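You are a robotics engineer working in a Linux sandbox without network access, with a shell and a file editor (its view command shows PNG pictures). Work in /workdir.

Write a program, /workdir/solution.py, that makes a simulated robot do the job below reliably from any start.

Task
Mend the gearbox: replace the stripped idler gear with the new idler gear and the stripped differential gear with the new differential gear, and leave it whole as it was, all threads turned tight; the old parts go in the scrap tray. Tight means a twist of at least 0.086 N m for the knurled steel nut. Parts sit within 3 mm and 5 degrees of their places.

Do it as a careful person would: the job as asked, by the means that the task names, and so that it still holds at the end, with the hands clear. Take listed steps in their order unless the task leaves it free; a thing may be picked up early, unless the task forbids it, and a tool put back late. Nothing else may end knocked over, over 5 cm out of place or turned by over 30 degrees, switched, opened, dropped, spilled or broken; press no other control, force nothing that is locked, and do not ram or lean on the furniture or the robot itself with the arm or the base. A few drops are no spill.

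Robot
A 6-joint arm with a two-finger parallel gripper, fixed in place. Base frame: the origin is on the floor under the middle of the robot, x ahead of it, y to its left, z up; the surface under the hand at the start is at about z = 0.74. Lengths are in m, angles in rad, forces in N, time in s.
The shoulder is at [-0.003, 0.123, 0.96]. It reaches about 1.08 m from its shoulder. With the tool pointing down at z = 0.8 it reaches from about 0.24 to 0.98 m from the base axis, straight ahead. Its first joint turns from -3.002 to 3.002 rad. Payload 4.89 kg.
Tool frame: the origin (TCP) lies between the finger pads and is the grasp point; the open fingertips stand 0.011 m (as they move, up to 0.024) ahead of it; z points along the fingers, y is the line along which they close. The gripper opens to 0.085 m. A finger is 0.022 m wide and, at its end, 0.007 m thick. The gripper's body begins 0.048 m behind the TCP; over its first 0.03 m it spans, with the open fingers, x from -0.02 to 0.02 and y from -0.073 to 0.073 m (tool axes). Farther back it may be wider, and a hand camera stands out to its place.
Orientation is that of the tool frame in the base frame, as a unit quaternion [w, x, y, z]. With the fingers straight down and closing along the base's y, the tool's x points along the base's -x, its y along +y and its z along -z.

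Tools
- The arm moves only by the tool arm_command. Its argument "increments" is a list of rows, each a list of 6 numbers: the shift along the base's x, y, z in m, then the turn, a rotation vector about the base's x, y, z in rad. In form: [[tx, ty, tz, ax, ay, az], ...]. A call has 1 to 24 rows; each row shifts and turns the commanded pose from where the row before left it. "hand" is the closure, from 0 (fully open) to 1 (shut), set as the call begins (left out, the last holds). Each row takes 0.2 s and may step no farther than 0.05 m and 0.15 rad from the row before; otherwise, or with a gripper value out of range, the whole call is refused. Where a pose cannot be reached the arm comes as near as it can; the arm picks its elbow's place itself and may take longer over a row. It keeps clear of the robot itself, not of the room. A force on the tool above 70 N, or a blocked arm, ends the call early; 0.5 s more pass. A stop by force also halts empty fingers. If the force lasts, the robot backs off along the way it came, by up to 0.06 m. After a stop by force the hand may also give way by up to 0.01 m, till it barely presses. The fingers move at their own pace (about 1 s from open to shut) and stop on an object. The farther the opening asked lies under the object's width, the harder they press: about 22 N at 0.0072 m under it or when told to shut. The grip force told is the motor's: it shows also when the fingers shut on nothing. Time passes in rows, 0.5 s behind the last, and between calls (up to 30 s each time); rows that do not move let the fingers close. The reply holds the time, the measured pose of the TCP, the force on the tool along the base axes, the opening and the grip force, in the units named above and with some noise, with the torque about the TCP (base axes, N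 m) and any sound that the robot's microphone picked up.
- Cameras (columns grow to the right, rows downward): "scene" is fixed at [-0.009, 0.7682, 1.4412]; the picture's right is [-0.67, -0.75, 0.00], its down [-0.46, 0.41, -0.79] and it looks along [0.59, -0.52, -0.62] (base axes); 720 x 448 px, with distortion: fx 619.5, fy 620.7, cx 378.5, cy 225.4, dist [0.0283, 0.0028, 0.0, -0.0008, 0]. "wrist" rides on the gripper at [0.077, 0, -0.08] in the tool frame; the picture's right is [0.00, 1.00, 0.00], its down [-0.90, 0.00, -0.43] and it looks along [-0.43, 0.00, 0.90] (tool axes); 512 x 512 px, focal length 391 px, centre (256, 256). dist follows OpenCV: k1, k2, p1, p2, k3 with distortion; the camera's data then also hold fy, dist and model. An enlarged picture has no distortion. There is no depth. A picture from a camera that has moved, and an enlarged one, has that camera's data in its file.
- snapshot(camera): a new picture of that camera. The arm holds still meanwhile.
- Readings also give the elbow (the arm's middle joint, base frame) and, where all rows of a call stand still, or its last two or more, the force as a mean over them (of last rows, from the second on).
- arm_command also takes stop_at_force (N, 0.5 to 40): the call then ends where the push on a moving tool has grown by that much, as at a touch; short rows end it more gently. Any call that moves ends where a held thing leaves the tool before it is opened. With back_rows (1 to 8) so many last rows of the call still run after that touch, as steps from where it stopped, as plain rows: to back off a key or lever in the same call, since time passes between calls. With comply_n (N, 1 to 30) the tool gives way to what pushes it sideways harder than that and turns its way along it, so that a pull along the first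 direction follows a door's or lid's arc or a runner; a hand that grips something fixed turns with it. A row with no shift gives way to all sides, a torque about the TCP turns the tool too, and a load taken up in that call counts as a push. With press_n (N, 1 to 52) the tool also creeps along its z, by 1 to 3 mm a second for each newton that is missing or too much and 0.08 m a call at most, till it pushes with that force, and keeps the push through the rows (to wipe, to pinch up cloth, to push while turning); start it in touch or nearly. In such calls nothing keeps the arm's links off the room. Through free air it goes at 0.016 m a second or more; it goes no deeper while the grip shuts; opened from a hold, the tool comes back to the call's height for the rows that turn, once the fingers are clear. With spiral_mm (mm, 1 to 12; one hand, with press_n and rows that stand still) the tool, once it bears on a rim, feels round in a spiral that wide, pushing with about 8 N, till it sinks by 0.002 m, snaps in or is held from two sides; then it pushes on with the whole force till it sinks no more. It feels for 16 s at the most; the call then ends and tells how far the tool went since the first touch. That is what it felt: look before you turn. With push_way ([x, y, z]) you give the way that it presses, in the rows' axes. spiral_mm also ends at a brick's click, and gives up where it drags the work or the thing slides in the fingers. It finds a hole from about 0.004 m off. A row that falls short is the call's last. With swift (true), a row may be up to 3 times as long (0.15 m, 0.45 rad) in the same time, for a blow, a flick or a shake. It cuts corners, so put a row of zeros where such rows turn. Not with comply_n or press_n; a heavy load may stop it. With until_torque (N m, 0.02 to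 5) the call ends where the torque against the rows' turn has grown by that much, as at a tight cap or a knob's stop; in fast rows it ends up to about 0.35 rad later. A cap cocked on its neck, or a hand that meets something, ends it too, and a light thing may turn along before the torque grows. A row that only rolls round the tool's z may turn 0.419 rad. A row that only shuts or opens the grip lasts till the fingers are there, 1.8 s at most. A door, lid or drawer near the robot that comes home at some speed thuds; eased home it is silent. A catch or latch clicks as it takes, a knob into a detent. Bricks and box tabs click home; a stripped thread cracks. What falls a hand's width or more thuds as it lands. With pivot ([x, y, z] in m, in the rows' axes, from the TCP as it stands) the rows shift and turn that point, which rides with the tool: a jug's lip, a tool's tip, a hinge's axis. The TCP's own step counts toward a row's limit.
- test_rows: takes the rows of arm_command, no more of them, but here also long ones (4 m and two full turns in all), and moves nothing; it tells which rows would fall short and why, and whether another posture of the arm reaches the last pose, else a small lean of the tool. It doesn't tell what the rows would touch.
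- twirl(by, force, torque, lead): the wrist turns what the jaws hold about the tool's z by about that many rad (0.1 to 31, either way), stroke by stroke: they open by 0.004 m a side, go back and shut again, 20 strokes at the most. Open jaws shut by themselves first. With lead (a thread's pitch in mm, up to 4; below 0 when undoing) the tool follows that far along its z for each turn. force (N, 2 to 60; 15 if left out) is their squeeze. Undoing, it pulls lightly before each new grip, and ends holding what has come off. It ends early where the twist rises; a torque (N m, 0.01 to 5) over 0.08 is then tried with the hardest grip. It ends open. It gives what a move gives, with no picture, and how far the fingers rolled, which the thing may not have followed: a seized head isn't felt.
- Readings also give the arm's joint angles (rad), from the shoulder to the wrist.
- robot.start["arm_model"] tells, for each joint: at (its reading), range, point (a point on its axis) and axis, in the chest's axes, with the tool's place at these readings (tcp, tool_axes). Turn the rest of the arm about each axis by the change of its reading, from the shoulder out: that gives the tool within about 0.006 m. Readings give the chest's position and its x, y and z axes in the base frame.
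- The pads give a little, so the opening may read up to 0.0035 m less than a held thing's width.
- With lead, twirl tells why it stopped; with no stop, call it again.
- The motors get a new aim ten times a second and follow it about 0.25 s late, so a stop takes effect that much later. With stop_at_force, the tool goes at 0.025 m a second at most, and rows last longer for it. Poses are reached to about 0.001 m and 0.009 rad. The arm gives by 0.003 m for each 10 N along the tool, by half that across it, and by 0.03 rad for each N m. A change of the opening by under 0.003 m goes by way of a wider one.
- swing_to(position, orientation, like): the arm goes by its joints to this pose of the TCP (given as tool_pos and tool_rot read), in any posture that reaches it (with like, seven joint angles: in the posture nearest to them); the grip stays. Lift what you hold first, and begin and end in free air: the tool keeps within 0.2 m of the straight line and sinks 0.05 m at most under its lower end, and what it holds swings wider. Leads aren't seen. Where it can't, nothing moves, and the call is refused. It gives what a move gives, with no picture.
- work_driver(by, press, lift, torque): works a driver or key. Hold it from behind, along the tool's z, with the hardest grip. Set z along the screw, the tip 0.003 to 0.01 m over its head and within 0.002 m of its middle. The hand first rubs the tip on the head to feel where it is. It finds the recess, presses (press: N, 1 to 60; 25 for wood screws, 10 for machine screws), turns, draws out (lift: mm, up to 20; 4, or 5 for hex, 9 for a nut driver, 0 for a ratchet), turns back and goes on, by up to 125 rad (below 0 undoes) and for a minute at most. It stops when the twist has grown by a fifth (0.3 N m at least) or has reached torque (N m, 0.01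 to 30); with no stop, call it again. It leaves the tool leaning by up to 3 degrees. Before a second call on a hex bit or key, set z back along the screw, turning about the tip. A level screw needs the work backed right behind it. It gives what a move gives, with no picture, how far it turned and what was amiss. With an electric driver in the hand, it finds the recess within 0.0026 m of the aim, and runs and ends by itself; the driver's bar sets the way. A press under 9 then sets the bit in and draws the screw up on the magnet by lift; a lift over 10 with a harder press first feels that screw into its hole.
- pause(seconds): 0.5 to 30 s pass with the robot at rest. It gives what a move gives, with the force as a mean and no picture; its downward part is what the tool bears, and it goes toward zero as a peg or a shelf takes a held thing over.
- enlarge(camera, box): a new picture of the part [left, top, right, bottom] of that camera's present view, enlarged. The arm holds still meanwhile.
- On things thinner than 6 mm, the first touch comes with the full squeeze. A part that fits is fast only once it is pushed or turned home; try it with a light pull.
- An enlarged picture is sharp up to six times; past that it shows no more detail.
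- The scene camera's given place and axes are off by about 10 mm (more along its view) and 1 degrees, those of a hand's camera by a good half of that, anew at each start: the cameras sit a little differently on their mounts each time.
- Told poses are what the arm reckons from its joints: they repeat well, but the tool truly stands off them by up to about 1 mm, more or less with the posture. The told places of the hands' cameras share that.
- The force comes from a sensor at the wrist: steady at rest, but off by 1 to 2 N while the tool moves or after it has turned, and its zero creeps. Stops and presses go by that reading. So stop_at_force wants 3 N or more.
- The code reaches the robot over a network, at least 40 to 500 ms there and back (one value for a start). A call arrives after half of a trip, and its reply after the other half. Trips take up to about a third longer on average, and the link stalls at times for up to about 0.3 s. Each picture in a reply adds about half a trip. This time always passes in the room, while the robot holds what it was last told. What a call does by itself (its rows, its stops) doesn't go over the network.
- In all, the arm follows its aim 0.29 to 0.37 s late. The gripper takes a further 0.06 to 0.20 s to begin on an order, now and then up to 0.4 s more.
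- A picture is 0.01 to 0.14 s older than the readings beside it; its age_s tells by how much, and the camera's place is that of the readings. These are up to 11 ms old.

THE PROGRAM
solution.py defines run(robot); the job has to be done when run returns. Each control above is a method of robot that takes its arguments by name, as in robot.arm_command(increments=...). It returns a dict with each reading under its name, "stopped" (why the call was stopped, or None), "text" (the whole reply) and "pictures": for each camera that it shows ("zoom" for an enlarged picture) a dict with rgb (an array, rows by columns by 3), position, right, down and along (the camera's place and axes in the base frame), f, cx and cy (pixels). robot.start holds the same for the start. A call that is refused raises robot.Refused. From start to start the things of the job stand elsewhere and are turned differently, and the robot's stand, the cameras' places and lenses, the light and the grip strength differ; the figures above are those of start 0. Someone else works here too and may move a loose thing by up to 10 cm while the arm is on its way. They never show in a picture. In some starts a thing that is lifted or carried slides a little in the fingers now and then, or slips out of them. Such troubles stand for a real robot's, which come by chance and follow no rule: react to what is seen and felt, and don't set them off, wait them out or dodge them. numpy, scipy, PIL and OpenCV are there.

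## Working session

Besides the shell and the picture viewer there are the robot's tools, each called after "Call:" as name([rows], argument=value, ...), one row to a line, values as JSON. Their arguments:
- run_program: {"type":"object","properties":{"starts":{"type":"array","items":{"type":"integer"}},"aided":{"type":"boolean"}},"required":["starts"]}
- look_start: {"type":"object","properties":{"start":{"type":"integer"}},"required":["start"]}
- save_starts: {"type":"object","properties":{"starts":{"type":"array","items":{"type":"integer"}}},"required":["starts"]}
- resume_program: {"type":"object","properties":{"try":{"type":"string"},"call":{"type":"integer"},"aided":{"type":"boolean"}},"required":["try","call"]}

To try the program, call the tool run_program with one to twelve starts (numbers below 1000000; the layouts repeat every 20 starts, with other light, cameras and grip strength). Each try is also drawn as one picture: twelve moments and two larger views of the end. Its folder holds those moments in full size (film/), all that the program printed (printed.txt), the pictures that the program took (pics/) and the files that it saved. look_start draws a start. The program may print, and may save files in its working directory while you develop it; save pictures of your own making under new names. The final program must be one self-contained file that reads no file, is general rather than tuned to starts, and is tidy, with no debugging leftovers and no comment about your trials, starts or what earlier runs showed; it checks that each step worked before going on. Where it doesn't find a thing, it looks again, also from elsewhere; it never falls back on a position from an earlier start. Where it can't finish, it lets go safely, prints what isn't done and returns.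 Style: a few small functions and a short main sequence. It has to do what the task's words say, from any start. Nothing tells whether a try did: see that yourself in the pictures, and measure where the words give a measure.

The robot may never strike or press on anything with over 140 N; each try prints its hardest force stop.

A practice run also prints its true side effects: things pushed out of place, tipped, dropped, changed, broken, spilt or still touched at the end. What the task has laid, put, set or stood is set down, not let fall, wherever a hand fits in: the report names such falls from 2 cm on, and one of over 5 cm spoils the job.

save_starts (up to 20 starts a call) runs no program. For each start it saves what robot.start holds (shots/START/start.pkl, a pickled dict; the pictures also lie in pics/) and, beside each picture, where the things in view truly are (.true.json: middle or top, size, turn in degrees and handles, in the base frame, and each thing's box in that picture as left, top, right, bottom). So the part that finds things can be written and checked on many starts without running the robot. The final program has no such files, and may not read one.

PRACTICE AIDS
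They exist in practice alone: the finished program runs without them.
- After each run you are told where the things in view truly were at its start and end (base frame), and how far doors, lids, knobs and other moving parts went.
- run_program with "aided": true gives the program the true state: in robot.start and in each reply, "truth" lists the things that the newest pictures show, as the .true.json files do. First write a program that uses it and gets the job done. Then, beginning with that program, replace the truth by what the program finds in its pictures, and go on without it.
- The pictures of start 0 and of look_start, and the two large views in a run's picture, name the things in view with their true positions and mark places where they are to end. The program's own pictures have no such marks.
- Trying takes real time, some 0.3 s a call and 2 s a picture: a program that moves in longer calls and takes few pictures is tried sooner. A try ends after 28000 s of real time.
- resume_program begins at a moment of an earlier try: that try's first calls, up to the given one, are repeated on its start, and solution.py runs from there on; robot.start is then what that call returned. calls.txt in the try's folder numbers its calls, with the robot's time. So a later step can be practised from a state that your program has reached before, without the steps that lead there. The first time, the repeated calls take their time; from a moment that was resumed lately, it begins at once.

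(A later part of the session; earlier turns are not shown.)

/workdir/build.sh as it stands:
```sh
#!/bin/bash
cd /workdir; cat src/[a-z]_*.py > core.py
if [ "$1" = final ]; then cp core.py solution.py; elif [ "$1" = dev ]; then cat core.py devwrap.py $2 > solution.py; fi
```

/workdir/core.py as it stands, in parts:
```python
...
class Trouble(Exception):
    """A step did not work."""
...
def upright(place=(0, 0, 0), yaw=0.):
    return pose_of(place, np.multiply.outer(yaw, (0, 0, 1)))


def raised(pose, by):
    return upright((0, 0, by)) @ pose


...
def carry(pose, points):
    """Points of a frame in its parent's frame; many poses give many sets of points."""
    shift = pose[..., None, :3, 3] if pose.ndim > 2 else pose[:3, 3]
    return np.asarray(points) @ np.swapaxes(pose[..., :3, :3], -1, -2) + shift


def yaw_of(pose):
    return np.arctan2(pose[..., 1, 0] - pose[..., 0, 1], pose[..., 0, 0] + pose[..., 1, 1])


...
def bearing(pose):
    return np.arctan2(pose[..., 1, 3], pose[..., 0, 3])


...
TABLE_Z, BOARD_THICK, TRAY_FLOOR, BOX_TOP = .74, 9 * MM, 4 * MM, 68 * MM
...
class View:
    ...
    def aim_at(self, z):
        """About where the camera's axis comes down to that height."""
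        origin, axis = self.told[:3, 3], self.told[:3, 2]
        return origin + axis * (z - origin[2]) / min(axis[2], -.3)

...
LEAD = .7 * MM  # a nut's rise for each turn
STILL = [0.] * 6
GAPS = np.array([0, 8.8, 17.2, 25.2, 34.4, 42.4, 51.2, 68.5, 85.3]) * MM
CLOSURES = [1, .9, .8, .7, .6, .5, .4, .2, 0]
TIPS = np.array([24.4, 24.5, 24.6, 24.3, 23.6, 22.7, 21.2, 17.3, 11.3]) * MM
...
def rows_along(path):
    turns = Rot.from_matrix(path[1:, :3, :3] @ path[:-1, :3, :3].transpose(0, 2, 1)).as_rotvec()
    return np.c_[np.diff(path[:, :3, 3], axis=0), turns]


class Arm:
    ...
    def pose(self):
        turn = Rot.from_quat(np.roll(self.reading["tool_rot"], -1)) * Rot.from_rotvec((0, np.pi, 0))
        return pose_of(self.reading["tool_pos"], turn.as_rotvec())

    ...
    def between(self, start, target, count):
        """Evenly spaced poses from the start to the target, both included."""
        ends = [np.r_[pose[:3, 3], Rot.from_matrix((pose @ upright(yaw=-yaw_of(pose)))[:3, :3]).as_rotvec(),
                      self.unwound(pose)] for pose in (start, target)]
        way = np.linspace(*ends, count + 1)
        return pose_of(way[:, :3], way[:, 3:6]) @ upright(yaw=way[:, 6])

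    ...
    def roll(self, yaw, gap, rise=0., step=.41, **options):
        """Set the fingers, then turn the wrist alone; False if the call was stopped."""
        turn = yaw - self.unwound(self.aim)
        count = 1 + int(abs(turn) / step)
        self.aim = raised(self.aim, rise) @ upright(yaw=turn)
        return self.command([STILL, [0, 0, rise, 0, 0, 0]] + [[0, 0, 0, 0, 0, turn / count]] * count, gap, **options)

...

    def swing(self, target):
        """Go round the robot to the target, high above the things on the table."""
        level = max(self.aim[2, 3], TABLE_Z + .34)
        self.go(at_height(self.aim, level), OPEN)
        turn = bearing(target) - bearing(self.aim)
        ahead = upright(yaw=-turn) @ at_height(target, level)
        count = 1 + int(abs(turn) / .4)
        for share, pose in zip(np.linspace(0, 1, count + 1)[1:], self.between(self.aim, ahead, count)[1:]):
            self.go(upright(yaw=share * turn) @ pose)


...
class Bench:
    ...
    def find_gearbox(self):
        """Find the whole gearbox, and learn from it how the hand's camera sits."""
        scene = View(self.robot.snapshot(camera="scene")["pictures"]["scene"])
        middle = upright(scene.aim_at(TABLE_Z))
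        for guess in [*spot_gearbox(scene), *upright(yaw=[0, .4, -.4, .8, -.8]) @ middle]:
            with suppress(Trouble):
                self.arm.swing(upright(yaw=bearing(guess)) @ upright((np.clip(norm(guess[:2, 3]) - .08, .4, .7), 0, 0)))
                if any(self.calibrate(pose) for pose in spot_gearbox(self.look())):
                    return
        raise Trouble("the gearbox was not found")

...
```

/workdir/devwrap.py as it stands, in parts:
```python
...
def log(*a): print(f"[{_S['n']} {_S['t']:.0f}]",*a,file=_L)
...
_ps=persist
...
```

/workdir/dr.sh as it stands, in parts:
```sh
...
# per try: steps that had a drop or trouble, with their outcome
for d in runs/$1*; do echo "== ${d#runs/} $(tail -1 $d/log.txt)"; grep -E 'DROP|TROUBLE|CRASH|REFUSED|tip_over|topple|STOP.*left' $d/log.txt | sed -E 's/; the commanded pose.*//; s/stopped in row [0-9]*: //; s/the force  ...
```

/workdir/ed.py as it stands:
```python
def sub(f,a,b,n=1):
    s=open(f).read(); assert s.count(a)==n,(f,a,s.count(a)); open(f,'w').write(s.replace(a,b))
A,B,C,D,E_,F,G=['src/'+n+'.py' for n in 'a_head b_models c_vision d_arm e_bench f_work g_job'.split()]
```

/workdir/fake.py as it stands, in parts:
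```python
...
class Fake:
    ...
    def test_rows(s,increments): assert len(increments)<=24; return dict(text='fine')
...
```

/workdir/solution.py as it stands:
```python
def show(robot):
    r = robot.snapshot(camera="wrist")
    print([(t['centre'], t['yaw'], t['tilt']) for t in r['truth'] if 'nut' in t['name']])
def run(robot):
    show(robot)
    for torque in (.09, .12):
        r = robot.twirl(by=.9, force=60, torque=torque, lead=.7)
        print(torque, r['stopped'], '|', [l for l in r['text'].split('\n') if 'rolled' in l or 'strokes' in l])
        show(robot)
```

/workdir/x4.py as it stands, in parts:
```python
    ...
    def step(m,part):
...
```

```bash
cd /workdir && python3 - <<'EOF'
from ed import *
sub(D,'''STILL = [0.] * 6
''','''STILL = [0.] * 6
POSTURE = (.2, 0, 1.5, 1.7, np.pi / 2)  # the middle joints' angles with the elbow up and the hand hanging down
''')
sub(D,'''    def swing(self, target):
''','''    def take_posture(self, target):
        """From another posture, go where the shoulder faces with the elbow up, and from there round to the target."""
        joints = self.reading["joint angles"]
        if np.abs(np.subtract(joints[1:6], POSTURE)).max() < 1.2:
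            return
        for angle in np.linspace(joints[0], bearing(target), 5):
            place, turn = carry(upright(yaw=angle), (.45, 0, TABLE_Z + .5)), Rot.from_euler("yz", (np.pi, angle))
            self.reading = self.robot.swing_to(position=place.tolist(), orientation=np.roll(turn.as_quat(), 1).tolist(),
                                               like=[float(angle), *POSTURE, 0])
            self.aim = self.pose

    def swing(self, target):
''')
sub(E_,'''        middle = upright(scene.aim_at(TABLE_Z))
''','''        middle = upright(scene.aim_at(TABLE_Z))
        self.arm.take_posture(middle)
''')
EOF
./build.sh dev; awk 'length>120' core.py; python3 - <<'EOF'
from core import *
a=.7; turn=Rot.from_euler("yz",(np.pi,a)); arm=Arm.__new__(Arm); arm.reading={'tool_rot':np.roll(turn.as_quat(),1),'tool_pos':carry(upright(yaw=a),(.45,0,1.24))}
print(arm.pose.round(3), yaw_of(arm.pose))
EOF
cat > x6.py <<'EOF'


def persist(m, step, part):
    if step is not locate:
        raise Trouble("the opening is over")
    log('STEP', step.__name__, part.name); return _ps(m, step, part)
EOF
./build.sh dev x6.py
```

```text
[[ 0.765 -0.644 -0.     0.344]
 [ 0.644  0.765 -0.     0.29 ]
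 [ 0.     0.     1.     1.24 ]
 [ 0.     0.     0.     1.   ]] 0.7
```

Call:
run_program(starts=[51,2051,2131,2008,2031,2151,2019,1039], aided=true)

```text
start 51: the program ran to its end; ended at 15 s after 6 calls; force stops 0; side effects: none; picture: runs/032_start51/film.png
truly, at the start (base frame, m): idler gear middle [0.221, -0.741, 0.756], turned -23.0 degrees; differential gear middle [-0.05, -0.594, 0.763], turned -176.0 degrees; gearbox cover middle [0.219, -0.644, 0.772], turned 180.0 degrees; spur gear middle [0.257, -0.644, 0.8], turned -180.0 degrees; knurled steel nut middle [0.285, -0.644, 0.787], turned 180.0 degrees; knurled steel nut middle [0.153, -0.644, 0.787], turned 180.0 degrees; knurled steel nut middle [0.257, -0.644, 0.811], turned 180.0 degrees; stripped differential gear middle [0.195, -0.644, 0.777], turned -180.0 degrees; scrap top [0.431, -0.704, 0.753], turned -180.0 degrees
truly, at the end (base frame, m): idler gear middle [0.221, -0.741, 0.756], turned -23.0 degrees; differential gear middle [-0.05, -0.594, 0.763], turned -176.0 degrees; gearbox cover middle [0.219, -0.644, 0.772], turned 180.0 degrees; spur gear middle [0.257, -0.644, 0.8], turned -180.0 degrees; knurled steel nut middle [0.285, -0.644, 0.787], turned 180.0 degrees; knurled steel nut middle [0.153, -0.644, 0.787], turned 180.0 degrees; knurled steel nut middle [0.257, -0.644, 0.811], turned 180.0 degrees; stripped differential gear middle [0.195, -0.644, 0.777], turned -180.0 degrees; scrap top [0.431, -0.704, 0.753], turned -180.0 degrees
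Stopped, because it found no way there; nothing moved. Not done: locate the new idler gear; locate the new differential gear; set aside the spur gear's nut; set aside the spur gear; set aside the cover's nut; set aside the cover's nut; set aside the cover; scrap the stripped idler gear; scrap the stripped differential gear; fit the new idler gear; fit the new differential gear; fit the cover; fit the cover's nut; fit the cover's nut; fit the spur gear; fit the spur gear's nut.

start 2051: the program ran to its end; ended at 13 s after 6 calls; force stops 0; side effects: none; picture: runs/032_start2051/film.png
truly, at the start (base frame, m): idler gear middle [0.221, -0.741, 0.756], turned -23.0 degrees; differential gear middle [-0.05, -0.594, 0.763], turned -176.0 degrees; gearbox cover middle [0.219, -0.644, 0.772], turned 180.0 degrees; spur gear middle [0.257, -0.644, 0.8], turned -180.0 degrees; knurled steel nut middle [0.285, -0.644, 0.787], turned 180.0 degrees; knurled steel nut middle [0.153, -0.644, 0.787], turned 180.0 degrees; knurled steel nut middle [0.257, -0.644, 0.811], turned 180.0 degrees; stripped differential gear middle [0.195, -0.644, 0.777], turned -180.0 degrees; scrap top [0.431, -0.704, 0.753], turned -180.0 degrees
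truly, at the end (base frame, m): idler gear middle [0.221, -0.741, 0.756], turned -23.0 degrees; differential gear middle [-0.05, -0.594, 0.763], turned -176.0 degrees; gearbox cover middle [0.219, -0.644, 0.772], turned 180.0 degrees; spur gear middle [0.257, -0.644, 0.8], turned -180.0 degrees; knurled steel nut middle [0.285, -0.644, 0.787], turned 180.0 degrees; knurled steel nut middle [0.153, -0.644, 0.787], turned 180.0 degrees; knurled steel nut middle [0.257, -0.644, 0.811], turned 180.0 degrees; stripped differential gear middle [0.195, -0.644, 0.777], turned -180.0 degrees; scrap top [0.431, -0.704, 0.753], turned -180.0 degrees
Stopped, because it found no way there; nothing moved. Not done: locate the new idler gear; locate the new differential gear; set aside the spur gear's nut; set aside the spur gear; set aside the cover's nut; set aside the cover's nut; set aside the cover; scrap the stripped idler gear; scrap the stripped differential gear; fit the new idler gear; fit the new differential gear; fit the cover; fit the cover's nut; fit the cover's nut; fit the spur gear; fit the spur gear's nut.

start 2131: the program ran to its end; ended at 13 s after 6 calls; force stops 0; side effects: none; picture: runs/032_start2131/film.png
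truly, at the start (base frame, m): idler gear middle [0.221, -0.741, 0.756], turned -23.0 degrees; differential gear middle [-0.05, -0.594, 0.763], turned -176.0 degrees; gearbox cover middle [0.219, -0.644, 0.772], turned 180.0 degrees; spur gear middle [0.257, -0.644, 0.8], turned -180.0 degrees; knurled steel nut middle [0.285, -0.644, 0.787], turned 180.0 degrees; knurled steel nut middle [0.153, -0.644, 0.787], turned 180.0 degrees; knurled steel nut middle [0.257, -0.644, 0.811], turned 180.0 degrees; stripped differential gear middle [0.195, -0.644, 0.777], turned -180.0 degrees; scrap top [0.431, -0.704, 0.753], turned -180.0 degrees
truly, at the end (base frame, m): idler gear middle [0.221, -0.741, 0.756], turned -23.0 degrees; differential gear middle [-0.05, -0.594, 0.763], turned -176.0 degrees; gearbox cover middle [0.219, -0.644, 0.772], turned 180.0 degrees; spur gear middle [0.257, -0.644, 0.8], turned -180.0 degrees; knurled steel nut middle [0.285, -0.644, 0.787], turned 180.0 degrees; knurled steel nut middle [0.153, -0.644, 0.787], turned 180.0 degrees; knurled steel nut middle [0.257, -0.644, 0.811], turned 180.0 degrees; stripped differential gear middle [0.195, -0.644, 0.777], turned -180.0 degrees; scrap top [0.431, -0.704, 0.753], turned -180.0 degrees
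Stopped, because it found no way there; nothing moved. Not done: locate the new idler gear; locate the new differential gear; set aside the spur gear's nut; set aside the spur gear; set aside the cover's nut; set aside the cover's nut; set aside the cover; scrap the stripped idler gear; scrap the stripped differential gear; fit the new idler gear; fit the new differential gear; fit the cover; fit the cover's nut; fit the cover's nut; fit the spur gear; fit the spur gear's nut.

start 2008: the program ran to its end; ended at 73 s after 46 calls; force stops 0; side effects: none; picture: runs/032_start2008/film.png
truly, at the start (base frame, m): idler gear middle [0.333, -0.545, 0.752], turned -169.0 degrees; differential gear middle [0.026, -0.649, 0.763], turned 75.0 degrees; gearbox cover middle [0.319, -0.644, 0.772], turned 180.0 degrees; spur gear middle [0.357, -0.644, 0.8], turned -180.0 degrees; knurled steel nut middle [0.385, -0.644, 0.787], turned 180.0 degrees; knurled steel nut middle [0.253, -0.644, 0.787], turned 180.0 degrees; knurled steel nut middle [0.357, -0.644, 0.811], turned 180.0 degrees; stripped differential gear middle [0.295, -0.644, 0.777], turned -180.0 degrees; scrap top [0.531, -0.704, 0.753], turned -180.0 degrees
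truly, at the end (base frame, m): idler gear middle [0.333, -0.545, 0.752], turned -169.0 degrees; differential gear middle [0.026, -0.649, 0.763], turned 75.0 degrees; gearbox cover middle [0.319, -0.644, 0.772], turned 180.0 degrees; spur gear middle [0.357, -0.644, 0.8], turned -180.0 degrees; knurled steel nut middle [0.385, -0.644, 0.787], turned 180.0 degrees; knurled steel nut middle [0.253, -0.644, 0.787], turned 180.0 degrees; knurled steel nut middle [0.357, -0.644, 0.811], turned 180.0 degrees; stripped differential gear middle [0.295, -0.644, 0.777], turned 180.0 degrees; scrap top [0.531, -0.704, 0.753], turned -180.0 degrees; gearbox case middle [0.321, -0.644, 0.782], turned 180.0 degrees; gearbox board middle [0.316, -0.669, 0.747], turned -180.0 degrees; scrap tray middle [0.531, -0.704, 0.76], turned -180.0 degrees; gearbox leaflet middle [0.344, -0.935, 0.873], turned 172.0 degrees
Stopped, because the opening is over. Not done: set aside the spur gear's nut; set aside the spur gear; set aside the cover's nut; set aside the cover's nut; set aside the cover; scrap the stripped idler gear; scrap the stripped differential gear; fit the new idler gear; fit the new differential gear; fit the cover; fit the cover's nut; fit the cover's nut; fit the spur gear; fit the spur gear's nut.

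start 2031: the program ran to its end; ended at 76 s after 48 calls; force stops 0; side effects: none; picture: runs/032_start2031/film.png
truly, at the start (base frame, m): idler gear middle [0.221, -0.741, 0.756], turned -23.0 degrees; differential gear middle [-0.05, -0.594, 0.763], turned -176.0 degrees; gearbox cover middle [0.219, -0.644, 0.772], turned 180.0 degrees; spur gear middle [0.257, -0.644, 0.8], turned -180.0 degrees; knurled steel nut middle [0.285, -0.644, 0.787], turned 180.0 degrees; knurled steel nut middle [0.153, -0.644, 0.787], turned 180.0 degrees; knurled steel nut middle [0.257, -0.644, 0.811], turned 180.0 degrees; stripped differential gear middle [0.195, -0.644, 0.777], turned -180.0 degrees; scrap top [0.431, -0.704, 0.753], turned -180.0 degrees; gearbox board middle [0.216, -0.669, 0.747], turned -180.0 degrees
truly, at the end (base frame, m): idler gear middle [0.221, -0.741, 0.756], turned -22.0 degrees; differential gear middle [-0.05, -0.594, 0.763], turned -176.0 degrees; gearbox cover middle [0.219, -0.644, 0.772], turned 180.0 degrees; spur gear middle [0.257, -0.644, 0.8], turned -180.0 degrees; knurled steel nut middle [0.285, -0.644, 0.787], turned 180.0 degrees; knurled steel nut middle [0.153, -0.644, 0.787], turned 180.0 degrees; knurled steel nut middle [0.257, -0.644, 0.811], turned 180.0 degrees; stripped differential gear middle [0.195, -0.644, 0.777], turned 180.0 degrees; scrap top [0.431, -0.704, 0.753], turned -180.0 degrees; gearbox case middle [0.221, -0.644, 0.782], turned 180.0 degrees; gearbox board middle [0.216, -0.669, 0.747], turned -180.0 degrees; scrap tray middle [0.431, -0.704, 0.76], turned -180.0 degrees
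Stopped, because the opening is over. Not done: set aside the spur gear's nut; set aside the spur gear; set aside the cover's nut; set aside the cover's nut; set aside the cover; scrap the stripped idler gear; scrap the stripped differential gear; fit the new idler gear; fit the new differential gear; fit the cover; fit the cover's nut; fit the cover's nut; fit the spur gear; fit the spur gear's nut.

start 2151: the program ran to its end; ended at 146 s after 99 calls; force stops 0; side effects: none; picture: runs/032_start2151/film.png
truly, at the start (base frame, m): idler gear middle [0.221, -0.741, 0.756], turned -23.0 degrees; differential gear middle [-0.05, -0.594, 0.763], turned -176.0 degrees; gearbox cover middle [0.219, -0.644, 0.772], turned 180.0 degrees; spur gear middle [0.257, -0.644, 0.8], turned -180.0 degrees; knurled steel nut middle [0.285, -0.644, 0.787], turned 180.0 degrees; knurled steel nut middle [0.153, -0.644, 0.787], turned 180.0 degrees; knurled steel nut middle [0.257, -0.644, 0.811], turned 180.0 degrees; stripped differential gear middle [0.195, -0.644, 0.777], turned -180.0 degrees; scrap top [0.431, -0.704, 0.753], turned -180.0 degrees
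truly, at the end (base frame, m): idler gear middle [0.221, -0.741, 0.756], turned -22.0 degrees; differential gear middle [-0.05, -0.594, 0.763], turned -176.0 degrees; gearbox cover middle [0.219, -0.644, 0.772], turned 180.0 degrees; spur gear middle [0.257, -0.644, 0.8], turned -180.0 degrees; knurled steel nut middle [0.285, -0.644, 0.787], turned 180.0 degrees; knurled steel nut middle [0.153, -0.644, 0.787], turned 180.0 degrees; knurled steel nut middle [0.257, -0.644, 0.811], turned 180.0 degrees; stripped differential gear middle [0.195, -0.644, 0.777], turned 180.0 degrees; scrap top [0.431, -0.704, 0.753], turned -180.0 degrees; gearbox case middle [0.221, -0.644, 0.782], turned 180.0 degrees; gearbox board middle [0.216, -0.669, 0.747], turned -180.0 degrees; scrap tray middle [0.431, -0.704, 0.76], turned -180.0 degrees
Stopped, because the opening is over. Not done: set aside the spur gear's nut; set aside the spur gear; set aside the cover's nut; set aside the cover's nut; set aside the cover; scrap the stripped idler gear; scrap the stripped differential gear; fit the new idler gear; fit the new differential gear; fit the cover; fit the cover's nut; fit the cover's nut; fit the spur gear; fit the spur gear's nut.

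start 2019: the program ran to its end; ended at 82 s after 69 calls; force stops 0; side effects: none; picture: runs/032_start2019/film.png
truly, at the start (base frame, m): idler gear middle [0.387, -0.665, 0.756], turned -78.0 degrees; differential gear middle [0.035, -0.648, 0.763], turned -49.0 degrees; gearbox cover middle [0.269, -0.594, 0.772], turned 180.0 degrees; spur gear middle [0.307, -0.594, 0.8], turned -180.0 degrees; knurled steel nut middle [0.335, -0.594, 0.787], turned 180.0 degrees; knurled steel nut middle [0.203, -0.594, 0.787], turned 180.0 degrees; knurled steel nut middle [0.307, -0.594, 0.811], turned 180.0 degrees; stripped differential gear middle [0.245, -0.594, 0.777], turned -180.0 degrees; scrap top [0.481, -0.654, 0.753], turned -180.0 degrees
truly, at the end (base frame, m): idler gear middle [0.387, -0.665, 0.756], turned -78.0 degrees; differential gear middle [0.035, -0.648, 0.763], turned -49.0 degrees; gearbox cover middle [0.269, -0.594, 0.772], turned 180.0 degrees; spur gear middle [0.307, -0.594, 0.8], turned -180.0 degrees; knurled steel nut middle [0.335, -0.594, 0.787], turned 180.0 degrees; knurled steel nut middle [0.203, -0.594, 0.787], turned 180.0 degrees; knurled steel nut middle [0.307, -0.594, 0.811], turned 180.0 degrees; stripped differential gear middle [0.245, -0.594, 0.777], turned 180.0 degrees; scrap top [0.481, -0.654, 0.753], turned -180.0 degrees; gearbox case middle [0.271, -0.594, 0.782], turned 180.0 degrees; gearbox board middle [0.266, -0.619, 0.747], turned -180.0 degrees; scrap tray middle [0.481, -0.654, 0.76], turned -180.0 degrees; gearbox leaflet middle [0.367, -0.891, 0.873], turned -169.0 degrees
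Stopped, because the opening is over. Not done: set aside the spur gear's nut; set aside the spur gear; set aside the cover's nut; set aside the cover's nut; set aside the cover; scrap the stripped idler gear; scrap the stripped differential gear; fit the new idler gear; fit the new differential gear; fit the cover; fit the cover's nut; fit the cover's nut; fit the spur gear; fit the spur gear's nut.

start 1039: the program ran to its end; ended at 42 s after 13 calls; force stops 0; side effects: none; picture: runs/032_start1039/film.png
truly, at the start (base frame, m): idler gear middle [0.387, -0.665, 0.756], turned -78.0 degrees; differential gear middle [0.035, -0.648, 0.763], turned -49.0 degrees; gearbox cover middle [0.269, -0.594, 0.772], turned 180.0 degrees; spur gear middle [0.307, -0.594, 0.8], turned -180.0 degrees; knurled steel nut middle [0.335, -0.594, 0.787], turned 180.0 degrees; knurled steel nut middle [0.203, -0.594, 0.787], turned 180.0 degrees; knurled steel nut middle [0.307, -0.594, 0.811], turned 180.0 degrees; stripped differential gear middle [0.245, -0.594, 0.777], turned -180.0 degrees; scrap top [0.481, -0.654, 0.753], turned -180.0 degrees
truly, at the end (base frame, m): idler gear middle [0.387, -0.665, 0.756], turned -78.0 degrees; differential gear middle [0.035, -0.648, 0.763], turned -49.0 degrees; gearbox cover middle [0.269, -0.594, 0.772], turned 180.0 degrees; spur gear middle [0.307, -0.594, 0.8], turned -180.0 degrees; knurled steel nut middle [0.335, -0.594, 0.787], turned 180.0 degrees; knurled steel nut middle [0.203, -0.594, 0.787], turned 180.0 degrees; knurled steel nut middle [0.307, -0.594, 0.811], turned 180.0 degrees; stripped differential gear middle [0.245, -0.594, 0.777], turned -180.0 degrees; scrap top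 [0.481, -0.654, 0.753], turned -180.0 degrees
Stopped, because the gearbox was not found. Not done: locate the new idler gear; locate the new differential gear; set aside the spur gear's nut; set aside the spur gear; set aside the cover's nut; set aside the cover's nut; set aside the cover; scrap the stripped idler gear; scrap the stripped differential gear; fit the new idler gear; fit the new differential gear; fit the cover; fit the cover's nut; fit the cover's nut; fit the spur gear; fit the spur gear's nut.
```

```bash
cd /workdir && for s in 51 2051 1039; do echo == $s; grep -v '   T ' runs/032_start$s/log.txt | sed -E 's/ F \[[^]]*\]//' | cut -c1-330 | head -20; done; for s in 2008 2031 2151 2019; do echo == $s; grep -v '   T ' runs/032_start$s/log.txt | sed -E 's/ F \[[^]]*\]//' | cut -c1-150 | awk 'NR<=6 || !/  \. /' | head -32; done
```

```text
== 51
[2 8]   . 0 {'position': [0.05020361672982801, 0.4471907835222507, 1.2399999999999998], 'orientation': [4.5649183621561136e-17, -0.6664969644593473, 0.7455077440016807, 4.081116870832834e-17], 'like': [1.459, 0.2, 0, 1.5, 1.7, 1.5707963267948966, 0]} (50.1 446.6 1239.8 y83.5 l0.2) Tz 0.0 gap 0.0853 0.0  
[3 10]   . 0 {'position': [0.3320814912144809, 0.30368056110453734, 1.24], 'orientation': [5.708021566395477e-17, -0.3619676302064087, 0.9321906643400568, 2.2164124986361562e-17], 'like': [0.7407555802311997, 0.2, 0, 1.5, 1.7, 1.5707963267948966, 0]} (332.4 303.3 1240.6 y42.7 l0.0) Tz 0.01 gap 0.0853 0.0  
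[4 12]   . 0 {'position': [0.4498859855371731, 0.010129166661005414, 1.24], 'orientation': [6.12284612943306e-17, -0.011255342574718384, 0.9999366566255713, 6.891909628717899e-19], 'like': [0.022511160462399316, 0.2, 0, 1.5, 1.7, 1.5707963267948966, 0]} (449.9 9.8 1240.0 y1.1 l0.0) Tz -0.01 gap 0.0853 0.0  
[5 14]   . 0 {'position': [0.3454127670471854, -0.2884268024314087, 1.24], 'orientation': [5.756465154341087e-17, 0.34089299877562534, 0.9401021026387302, -2.087367599011561e-17], 'like': [-0.695733259306401, 0.2, 0, 1.5, 1.7, 1.5707963267948966, 0]} (345.4 -288.5 1240.4 y-39.7 l0.2) Tz -0.01 gap 0.0853 0.1  
[6 14] REFUSED swing_to it found no way there; nothing moved
[6 14] END 0 unreachable tests cpu 1
== 2051
[2 6]   . 0 {'position': [0.08887027827690469, 0.44113725034164314, 1.24], 'orientation': [4.7380726608784753e-17, -0.6334471140979291, 0.7737859869763766, 3.8787449035457855e-17], 'like': [1.372, 0.2, 0, 1.5, 1.7, 1.5707963267948966, 0]} (88.4 441.3 1240.0 y78.6 l0.3) Tz 0.0 gap 0.0852 0.1  
[3 8]   . 0 {'position': [0.35924761271791794, 0.27100028183837155, 1.2399999999999998], 'orientation': [5.806311278278365e-17, -0.3175468246872893, 0.9482425924472175, 1.9444135121634727e-17], 'like': [0.6462825742463219, 0.2, 0, 1.5, 1.7, 1.5707963267948966, 0]} (359.4 270.8 1239.7 y36.8 l0.1) Tz 0.01 gap 0.0852 0.0  
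[4 10]   . 0 {'position': [0.4485810198525313, -0.03570810311488037, 1.2399999999999998], 'orientation': [6.118405009654847e-17, 0.03970698437678902, 0.9992113667246292, -2.4313515660414314e-18], 'like': [-0.07943485150735641, 0.2, 0, 1.5, 1.7, 1.5707963267948966, 0]} (448.5 -35.8 1239.9 y-4.5 l0.0) Tz -0.01 gap 0.0852 0.0  
[5 12]   . 0 {'position': [0.31185065739160106, -0.32442128087476974, 1.2399999999999998], 'orientation': [5.633710481335697e-17, 0.3917898283070755, 0.9200547431729876, -2.3990207958737555e-17], 'like': [-0.8051522772610349, 0.2, 0, 1.5, 1.7, 1.5707963267948966, 0]} (311.4 -324.7 1239.6 y-46.2 l0.3) Tz 0.0 gap 0.0852 0.2  
[6 12] REFUSED swing_to it found no way there; nothing moved
[6 12] END 0 unreachable tests cpu 1
== 1039
[2 2]   . 4 {'hand': 0.0} (-199.5 -750.0 994.5 y0.0 l0.2) Tz -0.01 gap 0.0851 0.0  
[3 8]   . 24 {} (-199.7 -750.0 973.2 y0.0 l0.2) Tz 0.02 gap 0.0851 0.1  
[4 9]   . 4 {'hand': 0.0} (-199.4 -749.8 993.5 y0.0 l0.2) Tz -0.01 gap 0.0851 0.0  
[5 15]   . 24 {} (-199.4 -749.9 974.7 y0.0 l0.2) Tz 0.02 gap 0.0851 0.0  
[6 16]   . 4 {'hand': 0.0} (-198.9 -749.6 993.2 y0.0 l0.2) Tz -0.02 gap 0.0851 0.1  
[7 22]   . 24 {} (-199.1 -749.9 974.8 y0.0 l0.2) Tz 0.03 gap 0.0851 0.1  
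[8 23]   . 4 {'hand': 0.0} (-200.2 -749.3 993.9 y0.0 l0.2) Tz -0.02 gap 0.0851 0.0  
[9 28]   . 24 {} (-199.8 -749.3 974.8 y0.0 l0.2) Tz 0.01 gap 0.0851 0.0  
[10 30]   . 4 {'hand': 0.0} (-200.1 -749.4 991.8 y0.0 l0.2) Tz -0.02 gap 0.0851 0.0  
[11 35]   . 24 {} (-199.9 -749.4 975.4 y0.0 l0.2) Tz 0.02 gap 0.0851 0.1  
[12 36]   . 4 {'hand': 0.0} (-199.6 -749.3 992.0 y0.0 l0.2) Tz 0.0 gap 0.0851 0.0  
[13 42]   . 24 {} (-199.6 -749.6 975.7 y0.0 l0.2) Tz 0.03 gap 0.0851 0.0  
[13 42] END 0 unreachable tests cpu 1
== 2008
[2 2]   . 4 {'hand': 0.0} (-122.9 -766.7 1080.2 y0.0 l0.2) Tz -0.03 gap 0.0853 0.0  
[3 5]   . 7 {} (103.1 -713.4 1080.4 y-32.0 l0.2) Tz -0.02 gap 0.0853 0.1  
[4 7]   . 7 {} (287.5 -599.9 1080.3 y-64.3 l0.1) Tz -0.04 gap 0.0853 0.1  
[5 7] > calibrate
[7 10]   . 5 {'hand': 0.0} (175.5 -566.2 999.4 y-89.8 l0.3) Tz -0.05 gap 0.0853 0.2  
[10 13]   . 6 {'hand': 0.0} (366.2 -585.9 998.9 y-89.8 l0.0) Tz -0.04 gap 0.0853 0.0  
[20 25]  MOUNT 0.59 [ 0.0047  0.0022  0.0008  0.0036 -0.0039  0.004 ] (318.7 -644.6 749.0 y-89.9 l0.0) [0.58, 0.58, 0.62, 0.6, 0.56]
[23 42]  CAL [ 0.0047  0.0022  0.0009  0.0036 -0.0039  0.004 ] -0.043 (318.7 -644.6 748.9 y-89.9 l0.0)
[23 42] > find_tray
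[26 46]  TRAY (58.0 211.1 0.0 y-0.1 l0.0)
[26 46] STEP locate new idler gear
[26 46] > find new idler gear
[35 56]  FIT IDLER new idler gear [32, 35] 0.47 (332.4 -543.0 759.0 y1.2 l2.3) moved (2.0 0.6 -3.9 y1.2 l2.3) err [-0.7, 1.8, 0.0] true yaw -169.0 til
[35 56]  OFFSET new idler gear (-101.6 -1.2 -17.9 y91.2 l0.0)
[35 56] STEP locate new differential gear
[35 56] > find new differential gear
[44 68]  FIT DIFF new differential gear [41, 44] 0.82 (25.7 -649.7 777.4 y-3.0 l0.1) moved (1.1 0.1 0.5 y-3.0 l0.1) err [-0.4, -0.6, 0.4] true yaw 75.
[44 68]  OFFSET new differential gear (4.8 -269.1 -13.5 y86.9 l0.0)
[44 68] > recover
[46 73] END 0 unreachable tests cpu 12
== 2031
[2 3]   . 4 {'hand': 0.0} (-142.3 -762.7 1080.5 y0.0 l0.0) Tz -0.02 gap 0.0853 0.0  
[3 5]   . 7 {} (46.3 -683.8 1080.2 y-36.0 l0.2) Tz 0.0 gap 0.0853 0.1  
[4 7]   . 6 {} (186.7 -565.5 1080.1 y-71.6 l0.1) Tz 0.0 gap 0.0853 0.0  
[5 7] > calibrate
[7 10]   . 4 {'hand': 0.0} (83.1 -562.9 998.8 y-90.0 l0.1) Tz 0.01 gap 0.0853 0.1  
[10 13]   . 6 {'hand': 0.0} (273.6 -583.0 998.5 y-89.8 l0.3) Tz 0.0 gap 0.0853 0.1  
[20 26]  MOUNT 0.57 [-0.0022  0.0016  0.0028  0.0028 -0.0009 -0.0018] (219.0 -643.7 749.0 y-90.0 l0.0) [0.56, 0.57, 0.59, 0.59, 0.53]
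[23 44]  CAL [-0.0022  0.0015  0.003   0.0028 -0.0009 -0.0018] -0.036 (219.0 -643.7 748.8 y-90.0 l0.0)
[23 44] > find_tray
[26 47]  TRAY (57.9 211.4 0.0 y-0.0 l0.0)
[26 47] STEP locate new idler gear
[26 47] > find new idler gear
[35 59]  FIT IDLER new idler gear [32, 35] 0.76 (220.8 -740.4 763.8 y-1.5 l0.2) moved (2.2 -0.9 1.0 y-1.5 l0.2) err [-0.2, 0.6, 0.8] true yaw -22.0 ti
[35 59]  OFFSET new idler gear (96.7 -13.2 -13.0 y88.5 l0.0)
[35 59] STEP locate new differential gear
[35 59] > find new differential gear
[46 71]  FIT DIFF new differential gear [42, 46] 0.85 (-50.1 -593.5 777.0 y-2.4 l0.2) moved (-0.5 1.4 0.2 y-2.4 l0.2) err [-0.1, 0.5, 0.0] true yaw -1
[46 71]  OFFSET new differential gear (-50.2 -245.1 -13.8 y87.6 l0.0)
[46 71] > recover
[48 76] END 2 unreachable tests cpu 13
== 2151
[2 2]   . 2 {'hand': 0.0} (-189.5 -752.5 1079.9 y0.0 l0.0) Tz -0.01 gap 0.0851 0.1  
[3 4]   . 7 {} (-174.2 -747.4 1080.1 y-2.6 l0.0) Tz 0.0 gap 0.0851 0.0  
[4 9]   . 24 {} (-188.1 -751.4 1079.9 y-0.1 l0.0) Tz 0.0 gap 0.0851 0.1  
[5 11]   . 2 {'hand': 0.0} (-188.1 -751.4 1079.9 y-0.1 l0.0) Tz 0.0 gap 0.0851 0.0  
[6 12]   . 12 {} (-159.4 -745.0 1079.9 y-10.9 l0.1) Tz 0.01 gap 0.0851 0.1  
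[7 18]   . 24 {} (-188.6 -752.3 1080.2 y-0.3 l0.2) Tz -0.02 gap 0.0851 0.0  
[11 24] > calibrate
[26 44]  MOUNT 0.60 [ 0.006   0.0063  0.0035 -0.0048 -0.0002  0.0069] (218.9 -644.2 749.0 y-90.0 l0.0) [0.58, 0.59, 0.63, 0.61, 0.56]
[30 62]  CAL [ 0.006   0.0061  0.0039 -0.0048 -0.0002  0.0069] -0.035 (218.9 -644.2 748.6 y-90.0 l0.0)
[30 62] > find_tray
[33 66]  TRAY (58.1 211.0 0.0 y0.0 l0.0)
[33 66] STEP locate new idler gear
[33 66] > find new idler gear
[44 78]  FIT IDLER new idler gear [40, 44] 0.24 (-50.8 -593.9 775.3 y4.7 l27.5) moved (4.4 2.7 12.7 y4.7 l27.5) err [-274.4, 149.0, 13.1] true yaw -22
[52 89]  FIT IDLER new idler gear [49, 52] 0.16 (297.5 -609.1 755.2 y4.5 l12.4) moved (5.1 -2.5 -7.4 y4.5 l12.4) err [78.0, 131.5, -7.6] true yaw -22.
[58 97]  FIT IDLER new idler gear [55, 58] 0.15 (144.7 -680.3 756.3 y2.0 l2.2) moved (2.3 -3.7 -6.3 y2.0 l2.2) err [-76.5, 60.7, -6.7] true yaw -22.0 
[64 104]  FIT IDLER new idler gear [61, 64] 0.17 (144.5 -608.5 756.7 y5.2 l28.7) moved (2.1 -1.9 -5.9 y5.2 l28.7) err [-78.1, 129.5, -5.4] true yaw -2
[77 117]  FIT IDLER new idler gear [73, 77] 0.20 (-50.5 -594.5 775.1 y6.9 l8.0) moved (2.8 1.8 12.5 y6.9 l8.0) err [-272.3, 146.1, 12.2] true yaw -22.
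[86 129]  FIT IDLER new idler gear [83, 86] 0.78 (220.9 -741.4 762.1 y-1.5 l0.5) moved (-0.7 0.0 -0.5 y-1.5 l0.5) err [-0.1, -0.5, -0.9] true yaw -22.
[86 129]  OFFSET new idler gear (97.2 -12.9 -14.5 y88.6 l0.0)
[86 129] STEP locate new differential gear
[86 129] > find new differential gear
[97 141]  FIT DIFF new differential gear [93, 97] 0.85 (-50.0 -594.2 776.7 y-2.4 l0.2) moved (1.0 -1.2 0.1 y-2.4 l0.2) err [-0.1, -0.2, -0.3] true yaw
[97 141]  OFFSET new differential gear (-49.9 -244.9 -13.9 y87.6 l0.0)
[97 141] > recover
[99 146] END 8 unreachable tests cpu 16
== 2019
[2 2]   . 3 {'hand': 0.0} (-168.8 -757.6 1080.4 y0.0 l0.0) Tz 0.01 gap 0.0853 0.0  
[3 4]   . 8 {} (70.7 -670.7 1079.9 y-32.7 l0.2) Tz -0.02 gap 0.0853 0.1  
[4 6]   . 7 {} (239.3 -521.7 1079.9 y-65.4 l0.1) Tz -0.04 gap 0.0853 0.1  
[5 6] > calibrate
[7 8]   . 5 {'hand': 0.0} (133.6 -512.1 999.1 y-89.8 l0.3) Tz -0.06 gap 0.0853 0.1  
[10 10]   . 6 {'hand': 0.0} (324.2 -531.7 998.9 y-89.8 l0.2) Tz -0.05 gap 0.0853 0.2  
[20 20]  MOUNT 0.60 [-0.0043  0.0009 -0.0052  0.0041 -0.005  -0.0035] (269.2 -594.2 749.0 y-89.9 l0.0) [0.59, 0.59, 0.61, 0.61, 0.58]
[23 35]  CAL [-0.0043  0.0008 -0.0048  0.0041 -0.005  -0.0035] -0.065 (269.2 -594.2 748.6 y-89.9 l0.0)
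[23 35] > find_tray
[26 38]  TRAY (58.8 211.6 0.0 y-0.1 l0.0)
[26 38] STEP locate new idler gear
[26 38] > find new idler gear
[35 47]  FIT IDLER new idler gear [32, 35] 0.26 (35.9 -649.2 774.4 y5.6 l26.8) moved (6.2 7.5 11.8 y5.6 l26.8) err [-349.0, 13.4, 12.1] true yaw -78.0
[42 54]  FIT IDLER new idler gear [39, 42] 0.16 (195.3 -630.3 755.5 y-0.1 l8.4) moved (0.7 -3.6 -7.1 y-0.1 l8.4) err [-192.7, 35.0, -7.5] true yaw -78
[48 59]  FIT IDLER new idler gear [45, 48] 0.16 (195.5 -558.4 757.7 y3.0 l3.4) moved (0.9 -1.6 -4.9 y3.0 l3.4) err [-191.7, 106.3, -5.3] true yaw -78.
[58 69]  FIT IDLER new idler gear [54, 58] 0.73 (387.5 -665.1 763.2 y-5.0 l0.1) moved (0.4 1.2 0.6 y-5.0 l0.1) err [0.5, -0.1, 0.2] true yaw -78.0 til
[58 69]  OFFSET new idler gear (71.0 103.1 -13.4 y84.9 l0.0)
[58 69] STEP locate new differential gear
[58 69] > find new differential gear
[67 78]  FIT DIFF new differential gear [64, 67] 0.86 (35.5 -648.2 776.9 y2.3 l0.1) moved (0.7 1.4 0.3 y2.3 l0.1) err [0.5, -0.2, -0.1] true yaw -49.0
[67 78]  OFFSET new differential gear (53.5 -209.8 -13.7 y92.2 l0.0)
[67 78] > recover
[69 82] END 0 unreachable tests cpu 14
```

View /workdir/runs/032_start1039/film.png

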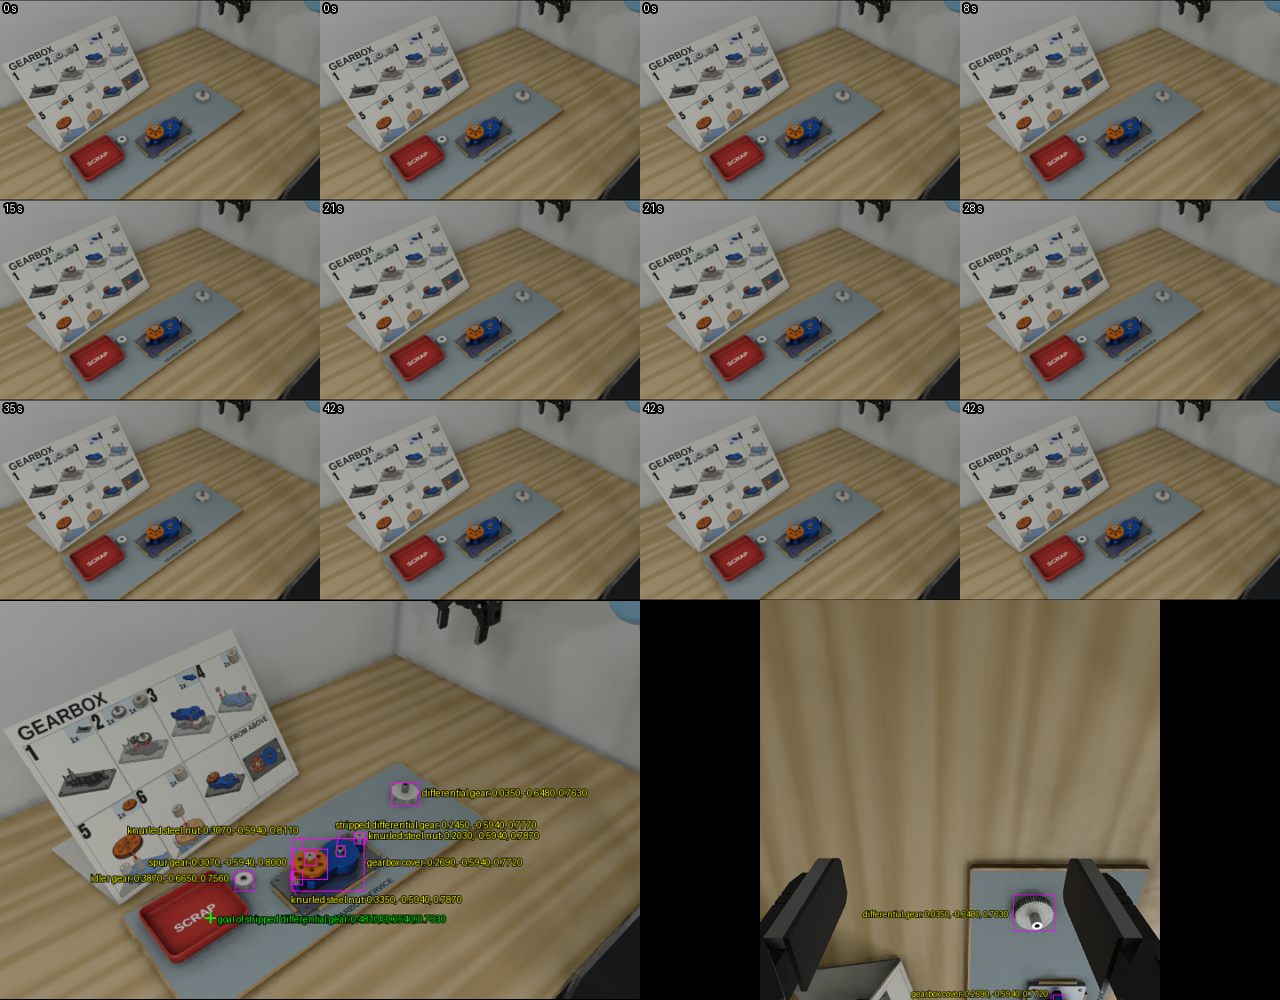

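```bash
cd /workdir && cat > x5.py <<'EOF'


def run(robot):
    arm = Arm(robot)
    def test(name, *targets):
        rows = np.vstack([rows_along(arm.between(*leg, 6)) for leg in zip((arm.aim,) + targets, targets)])
        print(name, '->', robot.test_rows(increments=rows.tolist())['text'].replace('\n', ' | ')[:330])
    def attempt(angle, radius, z):
        place, turn = carry(upright(yaw=angle), (radius, 0, z)), Rot.from_euler("yz", (np.pi, angle))
        try:
            r = arm.reading = robot.swing_to(position=place.tolist(), orientation=np.roll(turn.as_quat(), 1).tolist(), like=[float(angle), *POSTURE, 0])
            arm.aim = arm.pose
            print('OK', round(angle, 2), radius, z, r['joint angles'], r['clock'], r['stopped']); return True
        except robot.Refused as e:
            print('refused', round(angle, 2), radius, z, e)
    j = arm.reading["joint angles"]
    if j[1] > 0:
        test('up', raised(arm.aim, .1))
        test('round', upright(yaw=.4) @ arm.aim)
        test('in', upright(-.25 * arm.aim[:3, 3] * (1, 1, 0)) @ arm.aim)
        attempt(-1.2, .6, 1.08) or attempt(-1.5, .7, 1.08)
    else:
        for a in (j[0], .6, -.1, -.8):
            attempt(a, .45, 1.24)
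        test('round', upright(yaw=-.3) @ arm.aim, upright(yaw=-.6) @ arm.aim, upright(yaw=-.9) @ arm.aim)
        attempt(-1.41, .45, 1.24) or attempt(-1.41, .55, 1.24) or attempt(-1.41, .55, 1.1) or attempt(-1.2, .6, 1.1)
EOF
cat core.py x5.py > solution.py
```

```text
(no output)
```

Call:
run_program(starts=[51,1039,2151], aided=true)

```text
start 51: the program ran to its end; ended at 14 s after 7 calls; force stops 0; side effects: none; picture: runs/033_start51/film.png
truly, at the start (base frame, m): idler gear middle [0.221, -0.741, 0.756], turned -23.0 degrees; differential gear middle [-0.05, -0.594, 0.763], turned -176.0 degrees; gearbox cover middle [0.219, -0.644, 0.772], turned 180.0 degrees; spur gear middle [0.257, -0.644, 0.8], turned -180.0 degrees; knurled steel nut middle [0.285, -0.644, 0.787], turned 180.0 degrees; knurled steel nut middle [0.153, -0.644, 0.787], turned 180.0 degrees; knurled steel nut middle [0.257, -0.644, 0.811], turned 180.0 degrees; stripped differential gear middle [0.195, -0.644, 0.777], turned -180.0 degrees; scrap top [0.431, -0.704, 0.753], turned -180.0 degrees
truly, at the end (base frame, m): idler gear middle [0.221, -0.741, 0.756], turned -23.0 degrees; differential gear middle [-0.05, -0.594, 0.763], turned -176.0 degrees; gearbox cover middle [0.219, -0.644, 0.772], turned 180.0 degrees; spur gear middle [0.257, -0.644, 0.8], turned -180.0 degrees; knurled steel nut middle [0.285, -0.644, 0.787], turned 180.0 degrees; knurled steel nut middle [0.153, -0.644, 0.787], turned 180.0 degrees; knurled steel nut middle [0.257, -0.644, 0.811], turned 180.0 degrees; stripped differential gear middle [0.195, -0.644, 0.777], turned -180.0 degrees; scrap top [0.431, -0.704, 0.753], turned -180.0 degrees
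OK 1.46 0.45 1.24 [1.29, -0.122, 0.0, 1.435, 1.311, 1.573, -0.166] 4.2 None
OK 0.6 0.45 1.24 [0.344, -0.23, 0.0, 1.518, 1.285, 1.571, -0.255] 6.5 None
OK -0.1 0.45 1.24 [-0.469, -0.258, 0.0, 1.541, 1.281, 1.567, -0.37] 8.5 None
OK -0.8 0.45 1.24 [-1.237, -0.211, 0.0, 1.506, 1.295, 1.571, -0.436] 10.5 None
round -> would fall short: row 9, 10, 11, 12, 13, 14, 15, 16, 17, 18 (row 9: the arm would meet the robot's body; short by 0.022 m and 0.052 rad; another posture of the arm reaches the last pose)
refused -1.41 0.45 1.24 it found no way there; nothing moved
OK -1.41 0.55 1.24 [-1.766, 0.112, 0.0, 1.203, 1.316, 1.569, -0.354] 13.8 None

start 1039: the program ran to its end; ended at 4 s after 4 calls; force stops 0; side effects: none; picture: runs/033_start1039/film.png
truly, at the start (base frame, m): idler gear middle [0.387, -0.665, 0.756], turned -78.0 degrees; differential gear middle [0.035, -0.648, 0.763], turned -49.0 degrees; gearbox cover middle [0.269, -0.594, 0.772], turned 180.0 degrees; spur gear middle [0.307, -0.594, 0.8], turned -180.0 degrees; knurled steel nut middle [0.335, -0.594, 0.787], turned 180.0 degrees; knurled steel nut middle [0.203, -0.594, 0.787], turned 180.0 degrees; knurled steel nut middle [0.307, -0.594, 0.811], turned 180.0 degrees; stripped differential gear middle [0.245, -0.594, 0.777], turned -180.0 degrees; scrap top [0.481, -0.654, 0.753], turned -180.0 degrees
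truly, at the end (base frame, m): idler gear middle [0.387, -0.665, 0.756], turned -78.0 degrees; differential gear middle [0.035, -0.648, 0.763], turned -49.0 degrees; gearbox cover middle [0.269, -0.594, 0.772], turned 180.0 degrees; spur gear middle [0.307, -0.594, 0.8], turned -180.0 degrees; knurled steel nut middle [0.335, -0.594, 0.787], turned 180.0 degrees; knurled steel nut middle [0.203, -0.594, 0.787], turned 180.0 degrees; knurled steel nut middle [0.307, -0.594, 0.811], turned 180.0 degrees; stripped differential gear middle [0.245, -0.594, 0.777], turned -180.0 degrees; scrap top [0.481, -0.654, 0.753], turned -180.0 degrees; gearbox case middle [0.271, -0.594, 0.782], turned 180.0 degrees; gearbox board middle [0.266, -0.619, 0.747], turned -180.0 degrees; scrap tray middle [0.481, -0.654, 0.76], turned -180.0 degrees; gearbox leaflet middle [0.367, -0.891, 0.873], turned -169.0 degrees
up -> would fall short: row 2, 3, 4, 5, 6 (row 2: the arm would meet the robot's body; short by 0.009 m and 0.0 rad; another posture of the arm reaches the last pose)
round -> every row is in reach
in -> would fall short: row 1, 2, 3, 4, 5, 6 (row 1: the arm would meet the robot's body; short by 0.031 m and 0.0 rad; another posture of the arm reaches the last pose)
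OK -1.2 0.6 1.08 [-1.527, 0.183, 0.0, 1.529, 1.712, 1.573, -0.326] 3.9 None

start 2151: the program ran to its end; ended at 4 s after 4 calls; force stops 0; side effects: none; picture: runs/033_start2151/film.png
truly, at the start (base frame, m): idler gear middle [0.221, -0.741, 0.756], turned -23.0 degrees; differential gear middle [-0.05, -0.594, 0.763], turned -176.0 degrees; gearbox cover middle [0.219, -0.644, 0.772], turned 180.0 degrees; spur gear middle [0.257, -0.644, 0.8], turned -180.0 degrees; knurled steel nut middle [0.285, -0.644, 0.787], turned 180.0 degrees; knurled steel nut middle [0.153, -0.644, 0.787], turned 180.0 degrees; knurled steel nut middle [0.257, -0.644, 0.811], turned 180.0 degrees; stripped differential gear middle [0.195, -0.644, 0.777], turned -180.0 degrees; scrap top [0.431, -0.704, 0.753], turned -180.0 degrees
truly, at the end (base frame, m): idler gear middle [0.221, -0.741, 0.756], turned -23.0 degrees; differential gear middle [-0.05, -0.594, 0.763], turned -176.0 degrees; gearbox cover middle [0.219, -0.644, 0.772], turned 180.0 degrees; spur gear middle [0.257, -0.644, 0.8], turned -180.0 degrees; knurled steel nut middle [0.285, -0.644, 0.787], turned 180.0 degrees; knurled steel nut middle [0.153, -0.644, 0.787], turned 180.0 degrees; knurled steel nut middle [0.257, -0.644, 0.811], turned 180.0 degrees; stripped differential gear middle [0.195, -0.644, 0.777], turned -180.0 degrees; scrap top [0.431, -0.704, 0.753], turned -180.0 degrees; gearbox case middle [0.221, -0.644, 0.782], turned 180.0 degrees; gearbox board middle [0.216, -0.669, 0.747], turned -180.0 degrees; scrap tray middle [0.431, -0.704, 0.76], turned -180.0 degrees
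up -> every row is in reach
round -> every row is in reach
in -> would fall short: row 1, 2, 3, 4, 5, 6 (row 1: the arm would meet the robot's body; short by 0.031 m and 0.0 rad; another posture of the arm reaches the last pose)
OK -1.2 0.6 1.08 [-1.527, 0.182, 0.0, 1.534, 1.717, 1.574, -0.33] 4.0 None
```

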